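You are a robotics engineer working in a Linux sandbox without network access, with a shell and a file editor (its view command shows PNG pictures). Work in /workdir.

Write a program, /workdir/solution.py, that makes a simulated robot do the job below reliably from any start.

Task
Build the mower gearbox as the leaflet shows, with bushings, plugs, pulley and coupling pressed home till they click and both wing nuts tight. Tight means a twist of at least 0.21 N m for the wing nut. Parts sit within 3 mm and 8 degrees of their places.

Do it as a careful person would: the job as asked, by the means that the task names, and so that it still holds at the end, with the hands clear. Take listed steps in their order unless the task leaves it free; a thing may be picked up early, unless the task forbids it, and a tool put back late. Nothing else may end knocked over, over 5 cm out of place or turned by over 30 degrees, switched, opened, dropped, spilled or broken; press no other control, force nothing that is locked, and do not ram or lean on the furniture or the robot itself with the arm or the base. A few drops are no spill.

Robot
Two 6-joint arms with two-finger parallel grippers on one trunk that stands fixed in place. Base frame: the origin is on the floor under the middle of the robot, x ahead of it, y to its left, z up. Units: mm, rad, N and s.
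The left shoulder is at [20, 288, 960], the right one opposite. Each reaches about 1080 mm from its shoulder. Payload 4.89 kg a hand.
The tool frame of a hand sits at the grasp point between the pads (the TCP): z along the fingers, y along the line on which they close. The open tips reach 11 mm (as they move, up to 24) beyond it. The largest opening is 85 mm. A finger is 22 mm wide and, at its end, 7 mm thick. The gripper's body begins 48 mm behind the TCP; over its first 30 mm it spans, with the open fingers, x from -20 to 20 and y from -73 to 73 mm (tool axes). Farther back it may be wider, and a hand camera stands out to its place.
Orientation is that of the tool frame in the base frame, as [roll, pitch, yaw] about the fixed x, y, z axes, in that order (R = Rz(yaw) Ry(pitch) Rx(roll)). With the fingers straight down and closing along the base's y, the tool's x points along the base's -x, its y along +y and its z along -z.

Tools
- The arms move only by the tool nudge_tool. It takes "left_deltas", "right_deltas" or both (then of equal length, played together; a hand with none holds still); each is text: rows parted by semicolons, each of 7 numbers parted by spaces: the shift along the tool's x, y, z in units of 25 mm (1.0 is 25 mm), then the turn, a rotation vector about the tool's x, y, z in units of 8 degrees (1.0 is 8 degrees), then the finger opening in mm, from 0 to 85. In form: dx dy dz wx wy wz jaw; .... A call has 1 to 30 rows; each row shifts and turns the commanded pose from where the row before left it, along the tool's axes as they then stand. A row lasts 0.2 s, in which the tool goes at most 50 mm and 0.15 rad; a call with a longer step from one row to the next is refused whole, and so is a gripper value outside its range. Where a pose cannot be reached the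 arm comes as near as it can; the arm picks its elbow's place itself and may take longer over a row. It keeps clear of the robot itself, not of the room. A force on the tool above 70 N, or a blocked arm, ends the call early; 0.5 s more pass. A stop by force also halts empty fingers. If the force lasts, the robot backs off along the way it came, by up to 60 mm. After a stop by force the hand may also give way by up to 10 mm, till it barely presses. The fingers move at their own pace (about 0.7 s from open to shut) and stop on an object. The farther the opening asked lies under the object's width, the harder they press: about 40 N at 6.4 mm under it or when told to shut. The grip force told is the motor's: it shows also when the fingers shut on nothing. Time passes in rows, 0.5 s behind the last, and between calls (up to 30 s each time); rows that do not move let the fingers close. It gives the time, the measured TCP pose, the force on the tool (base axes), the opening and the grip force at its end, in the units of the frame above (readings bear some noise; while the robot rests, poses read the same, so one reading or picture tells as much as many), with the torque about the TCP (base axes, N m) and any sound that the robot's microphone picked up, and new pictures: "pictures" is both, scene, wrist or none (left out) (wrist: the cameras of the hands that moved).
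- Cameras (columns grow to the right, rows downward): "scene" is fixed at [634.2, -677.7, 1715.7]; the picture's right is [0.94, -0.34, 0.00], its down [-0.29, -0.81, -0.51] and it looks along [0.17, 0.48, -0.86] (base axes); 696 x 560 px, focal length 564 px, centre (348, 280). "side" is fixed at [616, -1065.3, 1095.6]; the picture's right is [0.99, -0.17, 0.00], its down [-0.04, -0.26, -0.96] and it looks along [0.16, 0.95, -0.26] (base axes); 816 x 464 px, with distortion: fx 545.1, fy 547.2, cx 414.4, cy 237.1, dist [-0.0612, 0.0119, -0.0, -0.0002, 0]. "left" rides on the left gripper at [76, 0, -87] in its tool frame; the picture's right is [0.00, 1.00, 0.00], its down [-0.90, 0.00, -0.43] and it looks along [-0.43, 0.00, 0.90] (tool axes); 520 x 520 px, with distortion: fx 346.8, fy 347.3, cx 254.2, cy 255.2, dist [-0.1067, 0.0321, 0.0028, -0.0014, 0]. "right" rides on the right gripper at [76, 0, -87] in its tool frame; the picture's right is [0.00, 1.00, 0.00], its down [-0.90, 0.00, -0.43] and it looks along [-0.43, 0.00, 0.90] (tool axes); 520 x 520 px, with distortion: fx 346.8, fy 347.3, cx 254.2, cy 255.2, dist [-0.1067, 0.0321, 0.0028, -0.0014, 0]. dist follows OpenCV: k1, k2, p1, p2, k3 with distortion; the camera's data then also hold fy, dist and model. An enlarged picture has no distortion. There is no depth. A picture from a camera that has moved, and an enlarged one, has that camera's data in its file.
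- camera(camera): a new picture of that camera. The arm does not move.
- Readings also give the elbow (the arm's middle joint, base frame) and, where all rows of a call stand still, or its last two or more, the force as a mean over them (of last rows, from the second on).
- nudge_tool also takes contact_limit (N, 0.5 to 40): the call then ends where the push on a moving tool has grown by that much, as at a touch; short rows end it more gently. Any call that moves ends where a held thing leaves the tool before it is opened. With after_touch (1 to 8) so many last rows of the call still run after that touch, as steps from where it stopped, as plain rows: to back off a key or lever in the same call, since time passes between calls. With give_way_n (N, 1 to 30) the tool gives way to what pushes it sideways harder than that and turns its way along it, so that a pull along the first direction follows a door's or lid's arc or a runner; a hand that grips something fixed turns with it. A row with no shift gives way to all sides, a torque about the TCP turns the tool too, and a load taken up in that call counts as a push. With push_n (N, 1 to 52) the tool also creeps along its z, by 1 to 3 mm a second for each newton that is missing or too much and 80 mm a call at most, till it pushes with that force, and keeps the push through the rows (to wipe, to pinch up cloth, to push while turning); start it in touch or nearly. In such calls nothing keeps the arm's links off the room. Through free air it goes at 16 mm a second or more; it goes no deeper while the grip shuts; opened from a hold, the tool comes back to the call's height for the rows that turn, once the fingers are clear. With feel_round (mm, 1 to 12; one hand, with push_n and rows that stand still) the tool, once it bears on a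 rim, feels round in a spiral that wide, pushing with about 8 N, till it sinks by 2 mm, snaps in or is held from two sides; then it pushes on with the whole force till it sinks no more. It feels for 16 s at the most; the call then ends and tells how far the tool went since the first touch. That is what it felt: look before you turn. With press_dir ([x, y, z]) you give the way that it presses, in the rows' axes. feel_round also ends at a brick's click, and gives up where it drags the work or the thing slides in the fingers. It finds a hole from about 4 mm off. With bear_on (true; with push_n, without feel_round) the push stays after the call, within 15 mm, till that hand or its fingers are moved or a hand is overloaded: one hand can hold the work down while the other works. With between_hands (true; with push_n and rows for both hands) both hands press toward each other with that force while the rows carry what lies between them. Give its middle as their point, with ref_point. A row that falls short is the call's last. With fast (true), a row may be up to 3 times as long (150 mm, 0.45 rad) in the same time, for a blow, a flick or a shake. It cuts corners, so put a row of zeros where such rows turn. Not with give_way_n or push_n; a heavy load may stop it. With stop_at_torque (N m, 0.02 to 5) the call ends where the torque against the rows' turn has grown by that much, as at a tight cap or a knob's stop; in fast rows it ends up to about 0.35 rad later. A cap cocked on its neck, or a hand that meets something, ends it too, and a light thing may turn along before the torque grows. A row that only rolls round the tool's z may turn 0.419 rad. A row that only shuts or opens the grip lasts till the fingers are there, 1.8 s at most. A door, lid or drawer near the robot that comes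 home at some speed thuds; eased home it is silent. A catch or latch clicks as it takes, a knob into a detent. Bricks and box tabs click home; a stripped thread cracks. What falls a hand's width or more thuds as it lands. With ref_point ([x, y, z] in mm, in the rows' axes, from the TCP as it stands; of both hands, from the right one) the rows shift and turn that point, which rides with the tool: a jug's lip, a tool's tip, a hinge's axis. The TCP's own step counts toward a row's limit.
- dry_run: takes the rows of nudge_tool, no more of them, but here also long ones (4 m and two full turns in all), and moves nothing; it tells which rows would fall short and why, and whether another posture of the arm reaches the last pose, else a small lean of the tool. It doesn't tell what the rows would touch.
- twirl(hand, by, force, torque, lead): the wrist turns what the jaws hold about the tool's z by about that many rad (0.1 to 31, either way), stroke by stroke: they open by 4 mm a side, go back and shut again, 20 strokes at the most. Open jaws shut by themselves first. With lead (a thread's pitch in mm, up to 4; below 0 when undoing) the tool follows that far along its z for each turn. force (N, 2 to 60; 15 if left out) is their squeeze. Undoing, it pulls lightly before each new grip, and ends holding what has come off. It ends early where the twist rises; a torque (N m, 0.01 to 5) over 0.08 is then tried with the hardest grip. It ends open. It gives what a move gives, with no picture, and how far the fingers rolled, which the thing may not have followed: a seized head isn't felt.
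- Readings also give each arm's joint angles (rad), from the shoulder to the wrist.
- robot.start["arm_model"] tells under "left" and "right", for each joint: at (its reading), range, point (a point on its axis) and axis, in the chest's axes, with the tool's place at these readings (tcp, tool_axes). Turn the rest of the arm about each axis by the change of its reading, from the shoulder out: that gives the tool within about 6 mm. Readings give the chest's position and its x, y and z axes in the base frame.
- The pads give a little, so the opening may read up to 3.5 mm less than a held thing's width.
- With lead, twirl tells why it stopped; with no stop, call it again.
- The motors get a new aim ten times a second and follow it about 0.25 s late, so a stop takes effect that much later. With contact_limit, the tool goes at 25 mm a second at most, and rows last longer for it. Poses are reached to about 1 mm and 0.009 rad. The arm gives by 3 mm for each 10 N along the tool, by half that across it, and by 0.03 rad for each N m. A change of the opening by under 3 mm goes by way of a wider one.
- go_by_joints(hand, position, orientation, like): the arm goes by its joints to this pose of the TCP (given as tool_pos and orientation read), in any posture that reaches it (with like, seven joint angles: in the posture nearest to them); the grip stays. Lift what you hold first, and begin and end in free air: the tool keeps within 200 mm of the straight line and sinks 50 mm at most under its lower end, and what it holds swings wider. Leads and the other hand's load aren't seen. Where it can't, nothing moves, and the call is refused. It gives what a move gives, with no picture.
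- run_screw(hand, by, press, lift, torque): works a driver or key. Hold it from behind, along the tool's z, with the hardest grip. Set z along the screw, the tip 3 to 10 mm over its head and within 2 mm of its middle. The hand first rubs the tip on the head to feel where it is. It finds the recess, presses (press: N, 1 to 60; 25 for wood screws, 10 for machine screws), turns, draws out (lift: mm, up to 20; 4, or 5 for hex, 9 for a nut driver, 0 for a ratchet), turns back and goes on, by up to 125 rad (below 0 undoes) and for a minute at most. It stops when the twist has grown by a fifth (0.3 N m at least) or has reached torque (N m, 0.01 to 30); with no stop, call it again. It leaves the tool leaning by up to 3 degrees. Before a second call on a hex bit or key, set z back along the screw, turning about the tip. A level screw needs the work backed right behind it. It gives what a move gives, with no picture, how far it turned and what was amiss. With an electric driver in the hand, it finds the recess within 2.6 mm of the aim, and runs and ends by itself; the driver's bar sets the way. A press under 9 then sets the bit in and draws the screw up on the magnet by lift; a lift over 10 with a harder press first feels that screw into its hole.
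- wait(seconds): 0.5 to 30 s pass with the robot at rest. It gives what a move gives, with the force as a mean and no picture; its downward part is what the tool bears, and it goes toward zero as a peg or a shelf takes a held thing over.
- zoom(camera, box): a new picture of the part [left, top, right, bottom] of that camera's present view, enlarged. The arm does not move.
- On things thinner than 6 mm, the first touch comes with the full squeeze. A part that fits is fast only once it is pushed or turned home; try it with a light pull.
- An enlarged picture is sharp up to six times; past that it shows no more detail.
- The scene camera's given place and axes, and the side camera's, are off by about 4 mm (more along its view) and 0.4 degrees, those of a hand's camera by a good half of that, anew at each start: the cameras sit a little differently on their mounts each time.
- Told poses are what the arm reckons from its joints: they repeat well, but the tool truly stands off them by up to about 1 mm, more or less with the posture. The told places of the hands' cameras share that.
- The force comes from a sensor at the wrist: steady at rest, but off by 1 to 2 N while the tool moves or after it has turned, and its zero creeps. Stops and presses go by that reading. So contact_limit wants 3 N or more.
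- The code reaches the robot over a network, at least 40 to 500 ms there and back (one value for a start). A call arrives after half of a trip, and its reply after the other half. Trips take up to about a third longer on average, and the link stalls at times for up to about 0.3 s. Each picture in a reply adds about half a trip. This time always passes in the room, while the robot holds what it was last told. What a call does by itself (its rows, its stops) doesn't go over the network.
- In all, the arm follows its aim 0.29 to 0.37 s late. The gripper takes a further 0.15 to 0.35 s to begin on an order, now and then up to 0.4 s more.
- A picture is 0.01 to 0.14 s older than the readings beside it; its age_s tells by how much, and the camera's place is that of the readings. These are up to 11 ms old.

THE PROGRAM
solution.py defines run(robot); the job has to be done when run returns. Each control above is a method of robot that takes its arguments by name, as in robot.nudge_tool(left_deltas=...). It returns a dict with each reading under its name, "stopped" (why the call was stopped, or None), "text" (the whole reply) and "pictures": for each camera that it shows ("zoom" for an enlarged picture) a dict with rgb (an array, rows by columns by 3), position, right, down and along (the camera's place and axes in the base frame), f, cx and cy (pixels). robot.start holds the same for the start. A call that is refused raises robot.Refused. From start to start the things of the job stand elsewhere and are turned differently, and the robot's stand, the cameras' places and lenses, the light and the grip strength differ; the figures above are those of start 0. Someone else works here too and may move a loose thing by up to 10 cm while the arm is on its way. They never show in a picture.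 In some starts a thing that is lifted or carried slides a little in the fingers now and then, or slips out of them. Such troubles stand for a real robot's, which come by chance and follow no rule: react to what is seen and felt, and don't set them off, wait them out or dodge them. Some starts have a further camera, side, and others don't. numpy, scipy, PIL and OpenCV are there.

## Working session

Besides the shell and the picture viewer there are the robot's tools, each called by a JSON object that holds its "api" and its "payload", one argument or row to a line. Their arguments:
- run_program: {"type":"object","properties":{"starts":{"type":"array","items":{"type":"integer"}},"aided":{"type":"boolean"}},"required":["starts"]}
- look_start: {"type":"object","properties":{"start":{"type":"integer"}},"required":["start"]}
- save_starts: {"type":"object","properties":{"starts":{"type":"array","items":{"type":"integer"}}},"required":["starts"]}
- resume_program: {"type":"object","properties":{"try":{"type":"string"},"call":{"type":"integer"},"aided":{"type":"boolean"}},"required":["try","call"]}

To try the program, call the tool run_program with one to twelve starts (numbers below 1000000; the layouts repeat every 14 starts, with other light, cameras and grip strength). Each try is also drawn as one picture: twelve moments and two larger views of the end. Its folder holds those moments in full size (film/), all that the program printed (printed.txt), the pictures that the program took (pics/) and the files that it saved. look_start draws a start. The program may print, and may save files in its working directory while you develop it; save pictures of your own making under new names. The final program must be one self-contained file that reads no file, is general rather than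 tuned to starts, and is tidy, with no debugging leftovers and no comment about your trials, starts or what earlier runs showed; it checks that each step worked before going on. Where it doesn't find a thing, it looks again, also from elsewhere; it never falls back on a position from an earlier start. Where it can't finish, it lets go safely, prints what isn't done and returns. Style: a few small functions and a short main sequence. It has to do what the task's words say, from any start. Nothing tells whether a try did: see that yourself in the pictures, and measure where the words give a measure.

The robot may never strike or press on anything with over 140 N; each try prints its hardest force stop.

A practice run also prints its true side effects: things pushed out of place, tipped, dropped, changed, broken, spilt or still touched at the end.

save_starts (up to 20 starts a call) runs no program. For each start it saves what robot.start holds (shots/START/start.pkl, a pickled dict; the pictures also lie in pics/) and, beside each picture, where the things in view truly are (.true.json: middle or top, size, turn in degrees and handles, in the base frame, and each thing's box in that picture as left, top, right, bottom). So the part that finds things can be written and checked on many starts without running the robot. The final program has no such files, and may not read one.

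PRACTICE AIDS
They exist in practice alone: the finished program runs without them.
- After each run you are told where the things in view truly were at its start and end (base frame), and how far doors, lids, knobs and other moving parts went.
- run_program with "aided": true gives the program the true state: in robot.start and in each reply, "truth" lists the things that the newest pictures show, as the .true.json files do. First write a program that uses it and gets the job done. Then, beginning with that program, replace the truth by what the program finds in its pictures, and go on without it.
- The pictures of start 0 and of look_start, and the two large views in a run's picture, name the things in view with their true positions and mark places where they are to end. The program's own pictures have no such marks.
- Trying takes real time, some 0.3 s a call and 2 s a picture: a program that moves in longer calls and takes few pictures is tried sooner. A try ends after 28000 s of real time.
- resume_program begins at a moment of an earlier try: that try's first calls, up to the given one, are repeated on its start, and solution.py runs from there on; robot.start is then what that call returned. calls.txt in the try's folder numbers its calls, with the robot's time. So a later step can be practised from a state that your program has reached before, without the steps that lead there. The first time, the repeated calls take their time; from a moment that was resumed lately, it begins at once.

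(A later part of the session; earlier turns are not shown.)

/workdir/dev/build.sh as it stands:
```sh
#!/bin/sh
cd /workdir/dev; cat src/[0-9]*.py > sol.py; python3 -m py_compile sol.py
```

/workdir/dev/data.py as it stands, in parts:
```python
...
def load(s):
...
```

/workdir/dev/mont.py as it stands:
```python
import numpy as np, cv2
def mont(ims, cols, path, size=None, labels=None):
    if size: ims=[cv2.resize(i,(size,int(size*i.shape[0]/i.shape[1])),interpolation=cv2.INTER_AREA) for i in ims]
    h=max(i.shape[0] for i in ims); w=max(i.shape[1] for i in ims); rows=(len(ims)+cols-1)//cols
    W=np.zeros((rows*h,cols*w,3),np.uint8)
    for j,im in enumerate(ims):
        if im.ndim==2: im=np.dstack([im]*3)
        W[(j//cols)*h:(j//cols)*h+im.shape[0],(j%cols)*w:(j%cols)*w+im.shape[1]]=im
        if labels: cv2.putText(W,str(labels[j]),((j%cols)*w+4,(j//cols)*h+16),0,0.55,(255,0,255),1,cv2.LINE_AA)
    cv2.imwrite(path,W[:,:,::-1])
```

```bash
cd /workdir/dev; cat src/20_vision.py; cat data.py; cat lib0.py
```

```text
# ---------------------------------------------------------------- pictures

class View:
    """A pinhole picture with its camera's pose, its edges and its colours."""

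    def __init__(self, picture, pose, white=None):
        self.rgb, self.pose, self.eye, self.f = picture["rgb"], pose, pose[:3, 3], picture["f"]
        lens = np.array([[self.f, 0, picture["cx"]], [0, self.f, picture["cy"]], [0, 0, 1]])
        self.matrix = lens @ inv(pose)[:3]
        self.soft = cv2.GaussianBlur(np.sqrt(self.rgb.astype(np.float32) / 255), (0, 0), 0.8)
        self.free = np.zeros(self.rgb.shape[:2], np.float32)
        self.free[3:-3, 3:-3] = 1
        self.white = self.table_colour() if white is None else white
        self.maps = {}

    def table_colour(self):
        pixels = self.rgb[::4, ::4].reshape(-1, 3).astype(np.float32)
        light = pixels.min(1)
        return np.median(pixels[light >= np.percentile(light, 50)], axis=0)

    def project(self, points, moves=None):
        """The points' pixels; with moves, a row of pixels for each point."""
        seen = (points @ self.matrix[:, :3].T + self.matrix[:, 3]).T
        if moves is not None:
            seen = np.float32(seen)[:, :, None] + np.float32(self.matrix[:, :3] @ moves.T)[:, None]
        depth = np.maximum(seen[2], 1)
        return np.stack([seen[0] / depth, seen[1] / depth], -1)

    def grain(self, point):
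        """The mm that a pixel spans at this point."""
        return (point - self.eye) @ self.pose[:3, 2] / self.f

    def normals(self, points, tangents):
        way = unit(self.project(points + 0.05 * tangents) - self.project(points))
        return np.c_[way[:, 1], -way[:, 0]]

    def blot(self, points):
        """Marks the picture as of no use where these points' hull shows."""
        cv2.fillConvexPoly(self.free, cv2.convexHull(np.clip(self.project(points), -9e3, 9e3).astype(np.int32)), 0)

    def read(self, image, pixels):
        pixels = np.asarray(pixels, np.float32)
        flat = pixels.reshape(len(pixels), -1, 2)
        return cv2.remap(image, flat, None, cv2.INTER_LINEAR).reshape(pixels.shape[:-1] + image.shape[2:])

    def edge_map(self, blur):
        """The edges' directions as doubled angles, so that clutter and flats both average to nothing."""
        if blur not in self.maps:
            soft = cv2.GaussianBlur(self.soft, (0, 0), blur / 2)
            gx, gy = cv2.Sobel(soft, -1, 1, 0, scale=0.125), cv2.Sobel(soft, -1, 0, 1, scale=0.125)
            xx, xy, yy = (cv2.GaussianBlur((a * b).sum(2), (0, 0), blur / 2) for a, b in ((gx, gx), (gx, gy), (gy, gy)))
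            total = xx + yy
            total = 0.75 * total + 0.25 * cv2.dilate(total, np.ones((2 * blur + 3,) * 2)) + (FAINT / np.sqrt(blur)) ** 2
            self.maps[blur] = np.dstack([xx - yy, 2 * xy]) * (self.free / total)[..., None]
        return self.maps[blur]

    def paint_map(self, paint):
        """From 0 to 1, how much each pixel looks like this paint."""
        if "hsv" not in self.maps:
            self.maps["hsv"] = cv2.cvtColor(self.soft ** 2 * np.float32(255 / self.white), cv2.COLOR_RGB2HSV)
        if paint not in self.maps:
            hue, strength, light = cv2.split(self.maps["hsv"])
            hues, strengths, lights = PAINTS[paint]
            match = np.interp(strength, strengths, (0, 1, 1, 0)) * np.interp(light, lights, (0, 1, 1, 0))
            if hues:
                match *= np.interp((hue - hues[0]) % 360 + hues[0], hues, (0, 1, 1, 0))
            self.maps[paint] = match.astype(np.float32) * self.free
        return self.maps[paint]

    def paint_share(self, points, paints, moves=np.zeros((1, 3))):
        """For each move, the share of the points that show their paint."""
        pixels = self.project(points, moves)
        return sum(self.read(self.paint_map(p), pixels[paints == p]).sum(0) for p in set(paints)) / len(points)

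    def outline(self, thing, others=(), most=2000):
        """The points and directions, in its own frame, of the thing's edges that face the camera."""
        shape, eye = thing.shape, carried(inv(thing.pose), self.eye)
        points, tangents = (np.vstack(pair) for pair in zip((shape.edges, shape.tangents), shape.contours(eye)))
        keep = np.flatnonzero(np.abs((tangents * unit(eye - points)).sum(1)) < 0.95)
        keep = keep[spread(len(keep), most)]
        points, tangents = points[keep], tangents[keep]
        keep = ~shape.hides(points, eye)
        for other in others:
            keep[keep] = ~other.hides(carried(thing.pose, points[keep]), self.eye)
        return points[keep], tangents[keep]

    def patches(self, thing, others=(), most=200):
        """A few visible points of the thing's skin, and their paints."""
        some = spread(len(thing.shape.skin), most)
        points, paints = carried(thing.pose, thing.shape.skin[some]), thing.shape.paints[some]
        keep = np.ones(len(points), bool)
        for other in (thing, *others):
            keep[keep] = ~other.hides(points[keep], self.eye)
        return points[keep], paints[keep]


FAINT = 0.012
ANY = (-1, 0, 9, 10)
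PAINTS = {  # where hue, strength and lightness (against the table) begin, are full, and end
    "red": ((-30, -15, 10, 18), (0.25, 0.5, 9, 10), ANY),
    "copper": ((5, 15, 35, 48), (0.15, 0.4, 9, 10), ANY),
    "wood": ((10, 20, 36, 45), (0.15, 0.3, 9, 10), ANY),
    "brass": ((28, 38, 60, 75), (0.1, 0.3, 9, 10), ANY),
    "yellow": ((30, 40, 58, 70), (0.3, 0.55, 9, 10), ANY),
    "green": ((90, 120, 170, 190), (0.1, 0.3, 9, 10), ANY),
    "blue": ((185, 200, 230, 250), (0.2, 0.45, 9, 10), ANY),
    "black": (None, ANY, (-1, 0, 0.45, 0.7)),
    "slate": (None, (-1, 0, 0.35, 0.5), (-1, 0, 0.65, 0.85)),
    "grey": (None, (-1, 0, 0.2, 0.35), (0.15, 0.3, 9, 10)),
    "steel": (None, (-1, 0, 0.5, 0.8), (0.05, 0.2, 9, 10)),
    "cream": (None, (-1, 0, 0.25, 0.4), (0.25, 0.5, 9, 10)),
}


def spread(count, most):
    """The indices of at most so many out of count, drawn evenly."""
    return np.unique((np.arange(most) * 0.618034 % 1 * count).astype(int)) if count > most else np.arange(count)


def scan(view, thing, moves, step, others=()):
    """Scores the thing at each of these moves, which lie a step apart. A few points weed out most of them."""
    points, tangents = view.outline(thing, others, 220)
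    patches, paints = view.patches(thing, others, 60)
    if len(points) < 12 or not len(patches):
        return np.zeros(len(moves))
    points = carried(thing.pose, points)
    nx, ny = view.normals(points, tangents @ thing.pose[:3, :3].T).T
    ways = np.float32(np.c_[nx * nx - ny * ny, 2 * nx * ny])
    edges = view.edge_map(int(np.clip(np.round(0.8 * step / view.grain(thing.middle)), 1, 6)))

    def rate(moves, few):
        some, spots = spread(len(points), 2 * few), spread(len(patches), few)
        pixels = view.project(points[some], moves)
        shown = np.maximum(view.read(view.free, pixels[::3]).mean(0), 0.7)
        edge = (view.read(edges, pixels) @ ways[some, :, None]).mean(0)[:, 0]
        return blend(edge / shown, view.paint_share(patches[spots], paints[spots], moves) / shown)

    score = np.zeros(len(moves))
    likely = np.argsort(-rate(moves, 10))[:len(moves) // 30 + 200] if len(moves) > 500 else slice(None)
    score[likely] = rate(moves[likely], 100)
    return score


def blend(edge, paint):
    return edge * (0.35 + 0.65 * np.minimum(paint / 0.8, 1))


def grid(reach, step, axes=np.eye(3)[:2]):
    """Moves along two axes, as rows and columns."""
    a, b = (np.arange(-n, n + 1) * step for n in np.ceil(np.broadcast_to(reach, 2) / step))
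    return a[:, None, None] * axes[0] + b[:, None] * axes[1]


def peaks(score, apart, least):
    """The grid places of the score's local maxima, best first."""
    tops = np.argwhere((score >= cv2.dilate(score, np.ones((2 * apart + 1,) * 2))) & (score > least))
    return sorted(map(tuple, tops), key=lambda top: -score[top])


def edge_pulls(view, pose, outline, reach):
    """For the outline's points: where they are, how far off (mm) the nearest edge lies in the picture,
    along which way, and how much that edge counts."""
    points = carried(pose, outline[0])
    pixels = view.project(points)
    normals = view.normals(points, outline[1] @ pose[:3, :3].T)
    grain = view.grain(points)
    span = max(reach / np.median(grain), 1.5)
    offsets = np.linspace(-1, 1, 25) * (span + 1)
    line = pixels[:, None] + offsets[:, None] * normals[:, None]
    ways = np.stack([normals, normals[:, ::-1] * (1, -1)])[:, :, None]
    across, beside = (((view.read(view.soft, line + 0.7 * way) - view.read(view.soft, line - 0.7 * way)) ** 2).sum(2)
                      for way in ways)
    slope = np.sqrt(across)
    before, top, after = slope[:, :-2], slope[:, 1:-1], slope[:, 2:]
    at = offsets[1:-1] + (before - after) / np.minimum(before - 2 * top + after, -1e-9) / 2 * (offsets[1] - offsets[0])
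    clear = (np.maximum(across - 2 * beside, 0) / (across + beside + (1.4 * FAINT) ** 2))[:, 1:-1]
    weight = (top >= before) & (top > after) & (view.read(view.free, line)[:, 1:-1] > 0.99)
    weight = weight * clear * np.exp(-2 * np.minimum(np.abs(at) / span, 3) ** 2)
    best = (np.arange(len(points)), (weight * top ** 0.3).argmax(1))
    pull = normals @ view.matrix[:2, :3] - (normals * pixels).sum(1)[:, None] * view.matrix[2, :3]
    return points, np.where(weight[best] > 0, at[best], 0) * grain, pull / view.f, weight[best]


def twist_rows(points, pulls, about):
    """How the pulled distances change with a move (mm) and a spin (degrees) about a point."""
    return np.c_[pulls, np.radians(np.cross(points - about, pulls))]


STANDING = np.diag([5, 5, 0.15, 0.02, 0.02, 10])


def fit(view, thing, slack=STANDING, reach=2.0, others=()):
    """Lays the thing's edges on the picture's. The columns of slack are the moves and spins
    about its middle that it may well be off by. Returns the thing so placed, with its score."""
    outline = view.outline(thing, others, 1200)
    if len(outline[0]) < 12:
        return Thing(thing.kind, thing.pose, 0.0)
    about, pose, amounts = thing.middle, thing.pose, np.zeros(slack.shape[1])
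    noise = 0.35 + view.grain(about)
    for span in np.geomspace(reach, min(reach, 0.3 + 1.2 * view.grain(about)), 7):
        points, off, pulls, weight = edge_pulls(view, pose, outline, span)
        rows = twist_rows(points, pulls, about) @ slack
        weighted = rows.T * weight / noise ** 2
        amounts += np.linalg.solve(weighted @ rows + np.eye(len(amounts)), weighted @ off - amounts)
        pose = thing.moved(*np.split(slack @ amounts, 2)).pose
    shown = view.read(view.free, view.project(points)).sum()
    found = Thing(thing.kind, pose)
    patches, paints = view.patches(found, others)
    paint = view.paint_share(patches, paints)[0] / max(view.read(view.free, view.project(patches)).mean(), 0.1) if len(patches) else 0
    rows = twist_rows(points, pulls, found.middle)
    found.firmness = rows.T * weight / noise ** 2 @ rows
    found.edge, found.paint, found.shown = weight.sum() / max(shown, 1), paint, shown / len(points)
    found.score = blend(weight.sum() / max(shown, 0.5 * len(points)), paint)
    return found


LOOSE = np.diag([5, 5, 5, 0.5, 0.5, 2])


def candidates(view, thing, reach, step, swing, others=(), least=0.0):
    """The best matches for the thing shifted within reach and turned within swing, best first."""
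    count = max(1, round(np.radians(swing) * thing.span / step))
    turns = [thing.moved(spin=UP * yaw) for yaw in (np.arange(count) - (count - 1) / 2) * 2 * swing / count]
    moves = grid(reach, step)
    scores = np.stack([scan(view, t, moves.reshape(-1, 3), step, others).reshape(moves.shape[:2]) for t in turns])
    best, which = scores.max(0), scores.argmax(0)
    return [turns[which[top]].moved(moves[top], score=best[top]) for top in peaks(best, 3, least)]


def locate(view, thing, reach, swing=0, slack=STANDING, others=()):
    """Finds the thing again within so many mm and degrees of where it is thought to be."""
    step = max(view.grain(thing.middle), reach / 15, thing.span / 45, 0.5)
    best = candidates(view, thing, reach, step, swing, others, -1)[0]
    return fit(view, best, slack, 1 + step, others)


def detect(view, thing, reach, step, most, others=()):
    """Things of this kind and stance, turned any way, within reach of this one's place."""
    rough = candidates(view, thing, reach, step, thing.period / 2, others, 0.12)[:most]
    swing = thing.period / 2 if thing.period <= 90 else np.degrees(1.5 * step / thing.span)
    return [(guess.score, locate(view, guess, 1.5 * step, swing, others=others)) for guess in rough]


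def adjust_mount(shots, things):
    """From pictures (with their told poses) of things at rest, works out how the camera truly sits.
    Returns that correction, and the things as they stand in this arm's reckoning."""
    mount = np.eye(4)
    play = np.diag(np.square([0.2, 0.2, 0.2, 0.1, 0.1, 0.1]))
    prior = np.diag(1 / np.square([2.5, 2.5, 2.5, 0.25, 0.25, 0.25] + [9, 9, 0.6, 0.04, 0.04, 9] * len(things)))
    things, total = list(things), np.zeros(len(prior))
    for reach in (9, 2, 1):
        left, right = prior.copy(), -prior @ total
        for picture, told, k in shots:
            view, thing = View(picture, told @ mount), things[k]
            seen = locate(view, thing, reach, 0, LOOSE) if reach > 2 else fit(view, thing, LOOSE, reach)
            if seen.score < 0.25:
                continue
            axes, rows = view.pose[:3, :3], np.zeros((6, len(prior)))
            rows[:3, :3] = rows[3:, 3:6] = -axes
            rows[:3, 3:6] = np.radians(np.cross(thing.middle - view.eye, axes.T)).T
            rows[:, 6 + 6 * k:12 + 6 * k] = np.eye(6)
            weighted = rows.T @ seen.firmness @ inv(np.eye(6) + play @ seen.firmness)
            left += weighted @ rows
            right += weighted @ np.r_[seen.middle - thing.middle, turn_between(thing.pose, seen.pose)]
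        change = np.linalg.solve(left, right)
        total += change
        mount = shift(*total[:3]) @ turn(*total[3:6])
        things = [t.moved(c[:3], c[3:]) for t, c in zip(things, change[6:].reshape(-1, 6))]
    return mount, things

import pickle,glob,numpy as np,cv2
from sol import *
from mont import mont
np.set_printoptions(precision=2,suppress=True,linewidth=200)
NAMES={'pinion shaft':'pinion','output gear shaft':'output','axle pin':'pin','double gear':'gear','spacer ring':'spacer','fiber gasket':'gasket','gearbox cover':'cover','flanged bushing':'bushing','wing nut':'nut','grease plug':'plug'}
def campose(P):
    T=np.eye(4); T[:3,:3]=np.array([P['right'],P['down'],P['along']]).T; T[:3,3]=P['position']; return T
def load(s):
    D=pickle.load(open(glob.glob(f'/workdir/runs/0[23][90]_start{s}/data.pkl')[0],'rb'))
    for v in D['views']:
        v['P']['rgb']=cv2.imdecode(v['P']['rgb'],1); v['T']=campose(v['P'])
    tr={}
    for v in D['views']:
        for t in v['truth']: tr[(t['name'],*t['centre'])]=t
    D['things']=[truth_thing(t) for t in tr.values() if t['name'] in NAMES]
    return D
def truth_thing(t):
    return Thing(NAMES[t['name']],shift(*t['centre'][:2],t['foot_top_z'][0])@turn(z=t['yaw']))
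def draw(view,things,k=1,others=(),col=(255,0,255)):
    im=cv2.resize(view.rgb,None,fx=k,fy=k,interpolation=cv2.INTER_CUBIC)
    for t in things:
        for u in view.project(carried(t.pose,view.outline(t,others)[0])):
            if abs(u).max()<2000: cv2.circle(im,(int(((u[0]+.5)*k-.5)*8),int(((u[1]+.5)*k-.5)*8)),7,col,-1,cv2.LINE_AA,3)
    return im
def crop(view,thing,size=260,mm=None,others=(),dots=True):
    g=view.grain(thing.middle); mm=mm or 1.15*np.hypot(2*thing.shape.radius,thing.shape.height)
    k=size/(mm/g); c=view.project(thing.middle)
    M=np.array([[-k,0,size/2+k*c[0]],[0,-k,size/2+k*c[1]]])
    im=cv2.warpAffine(view.rgb,M,(size,size),flags=cv2.INTER_CUBIC)
    if dots:
        for u in view.project(carried(thing.pose,view.outline(thing,others)[0])):
            u=M@[*u,1]; cv2.circle(im,(int(u[0]*8),int(u[1]*8)),6,(255,0,255),-1,cv2.LINE_AA,3)
    return im
import numpy as np, cv2, pickle, time
from scipy.spatial.transform import Rotation as Rot
np.set_printoptions(precision=2, suppress=True, linewidth=200)

def down(yaw=0.0, pitch=0.0):
    """fingers down; yaw about base z in degrees; pitch>0 swings the fingers toward the way the camera looks"""
    R0 = np.diag([-1.0, 1.0, -1.0])
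    return Rot.from_euler('z', yaw, degrees=True).as_matrix() @ Rot.from_euler('y', -pitch, degrees=True).as_matrix() @ R0

class Arm:
    def __init__(s, robot, side):
        s.r, s.side = robot, side
        s.take(robot.start); s.jaw = s.width if s.width<84 else 85
    def take(s, rep):
        s.rep = rep
        s.p = np.array(rep[s.side+'_tool_pos'], float)
        s.R = Rot.from_euler('xyz', rep[s.side+'_orientation']).as_matrix()
        s.F = np.array(rep[s.side+'_contact_force']); s.T=np.array(rep[s.side+'_torque'])
        s.width = rep[s.side+'_grip_width']
        return rep
    def rows(s, way, step=40, turn=0.14):
        p, R, out = s.p, s.R, []
        for q, Q, jaw in way:
            q = np.array(q, float); w = Rot.from_matrix(R.T @ Q).as_rotvec()
            n = max(1, int(np.ceil(max(np.linalg.norm(q-p)/step, np.linalg.norm(w)/turn))))
            for i in range(n):
                Ri = R @ Rot.from_rotvec(w*i/n).as_matrix()
                out.append([*(Ri.T @ (q-p)/n/25), *(np.degrees(w)/n/8), jaw])
            p, R = q, Q
        return out
    def send(s, rows, **kw):
        txt = '; '.join(' '.join(f'{v:.5f}' for v in r) for r in rows)
        return s.take(s.r.nudge_tool(**{s.side+'_deltas': txt}, **kw))
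    def go(s, p=None, R=None, jaw=None, step=40, hold=0, **kw):
        if jaw is not None: s.jaw = jaw
        rows = s.rows([(s.p if p is None else p, s.R if R is None else R, s.jaw)], step)
        rows += [[0]*6+[s.jaw]]*hold
        while len(rows) > 30:
            s.send(rows[:30]); rows = rows[30:]
        return s.send(rows, **kw)
    def yp(s):
        y=s.R[:,1]; yaw=np.degrees(np.arctan2(-y[0],y[1])); z=s.R[:,2]
        return yaw, np.degrees(np.arcsin(z[0]*np.cos(np.radians(yaw))+z[1]*np.sin(np.radians(yaw))))
    def mv(s,p,yaw=None,pitch=0,jaw=None,**kw):
        y0,p0=s.yp()
        if yaw is None: yaw=y0
        if abs(yaw-y0)>150: s.go((s.p+np.array(p))/2,down((yaw+y0)/2,(pitch+p0)/2),jaw)
        return s.go(p,down(yaw,pitch),jaw,**kw)
    def rel(s,d,n=1,jaw=None,hold=0,w=(0,0,0),**kw):
        if jaw is not None: s.jaw=jaw
        return s.send([[*(s.R.T@np.array(d,float)/25/n),*(s.R.T@np.array(w,float)/8/n),s.jaw]]*n+[[0]*6+[s.jaw]]*hold,**kw)
    def grip(s,jaw): return s.rel((0,0,0),jaw=jaw)
    def show(s, tag=''):
        extra=[l for l in s.rep['text'].split('\n') if not l.startswith(('clock','left','right','chest'))]
        print(tag, 't', s.rep['clock'], 'p', s.p, 'F', s.F, 'T', s.T, 'w', s.width, s.rep[s.side+'_gripper_force'], '|'.join(e[:170] for e in extra).replace('the force on the tool changed by as much as was asked; the commanded pose now lies on the row','').replace("'s line, as far along as the tool got",''))
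    def show0(s, tag=''):
        print(tag, s.side, 't', s.rep['clock'], 'p', s.p, 'rpy', s.rep[s.side+'_orientation'], 'F', s.F, 'T', s.T, 'w', s.width, 'gf', s.rep[s.side+'_gripper_force'], 'stop', s.rep['stopped'])

def cam_axes(P): return np.array([P['right'], P['down'], P['along']], float)
def project(P, X):
    c = (np.atleast_2d(X) - P['position']) @ cam_axes(P).T
    x, y = c[:,0]/c[:,2], c[:,1]/c[:,2]
    if 'dist' in P:
        k1,k2,p1,p2,k3 = P['dist']; r2=x*x+y*y; g=1+k1*r2+k2*r2*r2+k3*r2**3
        x,y = x*g+2*p1*x*y+p2*(r2+2*x*x), y*g+p1*(r2+2*y*y)+2*p2*x*y
    return np.stack([P['f']*x+P['cx'], P.get('fy',P['f'])*y+P['cy']],1)
def hand_cam(a):
    P=dict(a.r.start['pictures'][a.side]); 
    R0=Rot.from_euler('xyz',a.r.start[a.side+'_orientation']).as_matrix(); p0=np.array(a.r.start[a.side+'_tool_pos'])
    D=a.R@R0.T
    P['position']=a.p+D@(P['position']-p0)
    for k in ('right','down','along'): P[k]=D@P[k]
    return P
def zoom_at(robot, name, P, X, size):
    u=project(P,X)[0]; d=(np.array(X)-P['position'])@P['along']
    h=max(P['f']*size/d/2, P['rgb'].shape[1]/12 if name in('left','right') else 40)
    H,W=P['rgb'].shape[:2]
    u=np.clip(u,[h,h],[W-h,H-h])
    return robot.zoom(camera=name, box=[int(u[0]-h),int(u[1]-h),int(u[0]+h),int(u[1]+h)])['pictures']['zoom']
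def back(P,u,z):
    u=np.atleast_2d(np.array(u,float))
    if 'dist' in P:
        K=np.array([[P['f'],0,P['cx']],[0,P['fy'],P['cy']],[0,0,1]])
        n=cv2.undistortPoints(u[:,None],K,np.array(P['dist'],float))[:,0]
    else: n=(u-[P['cx'],P['cy']])/P['f']
    d=np.c_[n,np.ones(len(n))]@cam_axes(P)
    return P['position']+d*((z-P['position'][2])/d[:,2])[:,None]
def ortho(P,c,z,half,res,yaw=0):
    hx,hy=(half,half) if np.isscalar(half) else half
    gx=np.arange(-hx,hx+1e-6,res); gy=np.arange(-hy,hy+1e-6,res)
    X,Y=np.meshgrid(gx,-gy); cs,sn=np.cos(np.radians(yaw)),np.sin(np.radians(yaw))
    pts=np.stack([c[0]+cs*X-sn*Y,c[1]+sn*X+cs*Y,np.full(X.shape,z)],-1).reshape(-1,3)
    u=project(P,pts).reshape(*X.shape,2).astype(np.float32)
    return cv2.remap(P['rgb'],u[...,0],u[...,1],cv2.INTER_LINEAR)
def tip(w): return np.interp(w,[0,25,40,55,70,85],[24,23.9,22.5,20,16.3,10.9])
def H(k): return np.array([829.5,-100.2+40.5*(2.5-k)])
def pick(a,xy,hg,depth,w,yaw=0,pitch=0,op=None,z0=740,lift=110,jaw=0):
    """grip point hg over the part's foot lies depth behind the tips; returns TCP offset from foot"""
    R=down(yaw,pitch); off=np.array([0,0,hg])-R[:,2]*(tip(w)-depth)
    p=np.array([*xy,z0])+off
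    a.mv([p[0],p[1],max(p[2]+50,880)],yaw,pitch,jaw=op or w+16)
    a.mv(p+[0,0,8],yaw,pitch); a.mv(p,yaw,pitch,hold=1)
    a.grip(jaw); a.show('grip'); off=a.p-[*xy,z0]
    a.rel([0,0,lift],4); return off
def over(a,xy,z,off,yaw=0,pitch=0,**kw):
    p=np.array([*xy,z])+off
    a.mv([p[0],p[1],max(a.p[2],p[2])],yaw,pitch); a.mv(p+[0,0,5],yaw,pitch); a.go(p,hold=1,**kw); print('   err',a.p-p)
def sink(a,d,lim=8,tag='sink',**kw):
    z=a.p[2]; a.rel([0,0,-d],min(28,max(1,int(d/2))),contact_limit=lim,**kw); a.show(f'{tag} {z-a.p[2]:.1f}/{d}')
def press(a,xy,top,yaw=None):
    a.go([a.p[0],a.p[1],max(a.p[2]+10,top+24+8)]); a.go([*xy,top+24+8],jaw=0,hold=3); sink(a,22,15,'press'); a.rel([0,0,70],3)
```

```bash
cd /workdir/dev; cat d1.py; cat t4.py | head -70; cat t5.py; cat e13.py; cat mont.py show.py
```

```text
def run(robot):
    import pickle
    out=[]; log=[]
    A={s:Arm(robot,s) for s in ('left','right')}
    def shot(a,box,tag):
        rep=robot.zoom(camera=a.side,box=box); P=rep['pictures']['zoom']
        out.append(dict(tag=tag,side=a.side,P=P,p=a.p,R=a.R,truth=rep.get('truth')))
    def aim(a,X,d,yaw,lean):
        R=down(yaw,lean); C=np.array(X)-d*R@[-.43,0,.903]
        p=C-R@[76,0,-87]; a.go(p,R,hold=1)
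        e=Rot.from_matrix(a.R@R.T).as_rotvec()*1000
        log.append((a.side,a.p-p,e))
    l,r=A['left'],A['right']
    l.go([450,450,1100],down(0,0))
    aim(r,(880,-270,740),580,0,8); shot(r,[40,0,480,440],'wide')
    for i,y in enumerate((-570,-360,-150)):
        for x in (680,840,1000)[::1-2*(i%2)]:
            aim(r,(x,y,740),420,0,0 if x<900 else 10); shot(r,[136,137,372,373],'cell')
    r.go([450,-450,1100],down(0,0))
    aim(l,(880,130,740),580,0,8); shot(l,[40,0,480,440],'wide')
    for i,y in enumerate((60,270)):
        for x in (680,840,1000)[::1-2*(i%2)]:
            aim(l,(x,y,740),420,0,0 if x<900 else 10); shot(l,[136,137,372,373],'cell')
    for o in out: o['P']['rgb']=cv2.imencode('.png',o['P']['rgb'])[1]
    pickle.dump(dict(views=out,log=log,start={k:v for k,v in robot.start.items() if k!='pictures'}),open('data.pkl','wb'))
from data import *
R={**pickle.load(open('/tmp/a.pkl','rb')),**pickle.load(open('/tmp/b.pkl','rb'))}
import collections
T=collections.defaultdict(list);F=collections.defaultdict(list);U=collections.defaultdict(list);DD={}
for s,res in R.items():
    D=DD[s]=load(s)
    for th in D['things']:
        if th.kind in('pin','cover','gasket'): continue
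        m=[r for r in res if r[1]==th.kind and norm(r[2][:2,3]-th.pose[:2,3])<7]
        if not m: print('MISS',s,th.kind,th.pose[:2,3]); continue
        b=max(m,key=lambda r:r[4]); T[th.kind].append((b[4],b[3],s,b))
    for r in res:
        if not any(r[1]==th.kind and norm(r[2][:2,3]-th.pose[:2,3])<7 for th in D['things']): F[r[1]].append((r[4],r[3],s,r))
ims=[];lab=[]
def add(e,tag):
    d=DD[e[2]]['views'][e[3][0]]; ims.append(crop(View(d['P'],d['T']),Thing(e[3][1],e[3][2]),160)); lab.append('%s%.2f %.2f %d'%(tag,e[0],e[1],e[2]))
for k in 'bushing spacer gear pinion output nut plug pulley coupling'.split():
    t=sorted(T[k],key=lambda e:e[0]); f=sorted(F[k],key=lambda e:-e[0])
    if k in ('nut','plug','pulley','coupling'):
        g=[]
        for s in R:
            fs=[e for e in f if e[2]==s]; t.append(fs[0]); g+=[e for e in fs if norm(e[3][2][:2,3]-fs[0][3][2][:2,3])>7]
        f=sorted(g,key=lambda e:-e[0]); t.sort(key=lambda e:e[0])
    print(k,'true',np.array([e[0] for e in t[:5]]),'coarse',np.sort([e[1] for e in t])[:5],'false',np.array([e[0] for e in f[:6]]),np.sort([e[1] for e in f])[::-1][:6])
    for e in t[:5]: add(e,'T')
    for e in f[:6]: add(e,'F')
mont(ims,11,'../pics/m.png',None,lab)
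from data import *
from scipy.optimize import least_squares
st=pickle.load(open('../shots/0/start.pkl','rb')); P=st['pictures']['scene']; v=View(P,campose(P))
U=np.array([(459,44),(598,193),(492,308),(362,150)],float)
def board(x):
    return shift(x[0],x[1],740)@turn(z=x[2])@turn(y=-x[3])
def corners(x): return carried(board(x),np.array([[x[5],x[4]/2,0],[x[5],-x[4]/2,0],[0,-x[4]/2,0],[0,x[4]/2,0]]))
r=least_squares(lambda x:(v.project(corners(x))-U).ravel(),[1030,-70,0,55,400,300]); print(r.x,r.fun)
x=r.x
U=v.project(carried(board(x),np.array([[360-b*.6,230-a*.6,0] for a,b in ((12,100),(750,123),(763,597),(90,585))])))
r=least_squares(lambda x:(v.project(corners(x))-U).ravel(),x); print(r.x,r.fun); x=r.x
def flat(v,T,res=.6):
    a,b=np.meshgrid(np.arange(230,-230,-res),np.arange(360,-40,-res)); p=carried(T,np.dstack([b,a,0*a]).reshape(-1,3))
    u=v.project(p).reshape(*a.shape,2).astype(np.float32); im=cv2.remap(v.rgb,u,None,cv2.INTER_CUBIC)
    for k in range(-200,201,50): cv2.line(im,(int((230-k)/res),0),(int((230-k)/res),12),(255,0,255))
    for k in range(0,351,50): cv2.line(im,(0,int((360-k)/res)),(12,int((360-k)/res)),(255,0,255))
    return im
D=pickle.load(open('../runs/005_start0/survey.pkl','rb'))
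ims=[flat(v,board(x))]
P=D['cover_top']; ims.append(flat(View(P,campose(P)),board(x)))
mont(ims,2,'../pics/m.png')
def run(robot):
    a = Arm(robot,'right')
    a.grip(42); a.rel([0,0,25]); 
    S=np.array([789.6,-100.1]); z=815.3+3+24
    a.mv([*S,z+25],129,0,jaw=22); a.mv([*S,z],129,0,hold=1); a.show('down'); T0=a.T[2]
    a.grip(0); a.show('grip')
    for k in range(30):
        a.send([[0,0,0,0,0,4/8,0],[0]*7,[0]*7]); print(k,'yaw %.1f'%a.yp()[0],'dT %.2f'%(a.T[2]-T0),'w',a.width,a.rep['right_gripper_force'],a.F,[l for l in a.rep['text'].split('\n') if 'heard' in l])
        if k==12:
            P=robot.camera(camera='right'); print([t for t in P['truth'] if 'nut' in t['name']]); zoom_at(robot,'right',P['pictures']['right'],(789.5,-100,825),50)
    a.grip(24); a.rel([0,0,25],1,pictures='wrist')
    zoom_at(robot,'right',a.rep['pictures']['right'],(789.5,-100,825),50)
import numpy as np, cv2
def mont(ims, cols, path, size=None, labels=None):
    if size: ims=[cv2.resize(i,(size,int(size*i.shape[0]/i.shape[1])),interpolation=cv2.INTER_AREA) for i in ims]
    h=max(i.shape[0] for i in ims); w=max(i.shape[1] for i in ims); rows=(len(ims)+cols-1)//cols
    W=np.zeros((rows*h,cols*w,3),np.uint8)
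    for j,im in enumerate(ims):
        if im.ndim==2: im=np.dstack([im]*3)
        W[(j//cols)*h:(j//cols)*h+im.shape[0],(j%cols)*w:(j%cols)*w+im.shape[1]]=im
        if labels: cv2.putText(W,str(labels[j]),((j%cols)*w+4,(j//cols)*h+16),0,0.55,(255,0,255),1,cv2.LINE_AA)
    cv2.imwrite(path,W[:,:,::-1])
import sys,glob,cv2
sys.path.insert(0,'/workdir/dev')
from mont import mont
# show.py run [last n | from-to] [cols] [size]
r=glob.glob(f'/workdir/runs/{sys.argv[1]}*')[0]
fs=sorted(glob.glob(r+'/pics/*.png'),key=lambda f:int(f.split('/')[-1].split('_')[0]))
sel=sys.argv[2] if len(sys.argv)>2 else '6'
num=lambda f:int(f.split('/')[-1].split('_')[0])
if '-' in sel: a,b=map(int,sel.split('-')); fs=[f for f in fs if a<=num(f)<=b]
elif ',' in sel: fs=[f for f in fs if str(num(f)) in sel.split(',')]
else: fs=fs[-int(sel):]
def rd(f):
    im=cv2.imread(f)[:,:,::-1]
    return (im[::-1,::-1] if im.shape[0]==im.shape[1] else im).copy()
mont([rd(f) for f in fs],int(sys.argv[3]) if len(sys.argv)>3 else 3,'/workdir/pics/m.png',int(sys.argv[4]) if len(sys.argv)>4 else 400,[f.split('/')[-1][:-4] for f in fs])
print(len(fs))
```

View /workdir/start0/pics/000_scene.png

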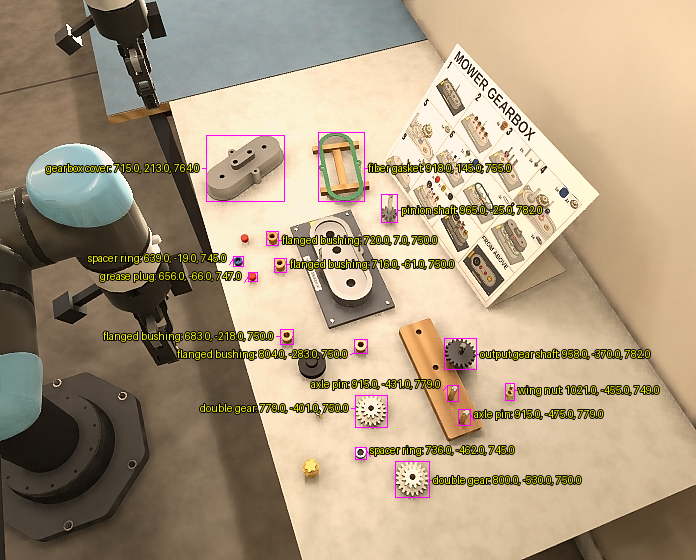

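```bash
cd /workdir/dev; export OMP_NUM_THREADS=1 OPENBLAS_NUM_THREADS=1; sh build.sh; cat > /tmp/w.py <<'E'
import sys; sys.path.insert(0,'/workdir/dev')
from data import *
ims=[];lab=[]
for s in range(99,112):
    D=load(s)
    for i in (10,0):
        ims.append(D['views'][i]['P']['rgb'][::-1,::-1].copy()); lab.append(f'{s} {i}')
mont(ims[:24],6,'/workdir/pics/m.png',300,lab)
E
python3 /tmp/w.py
```

```text
(no output)
```

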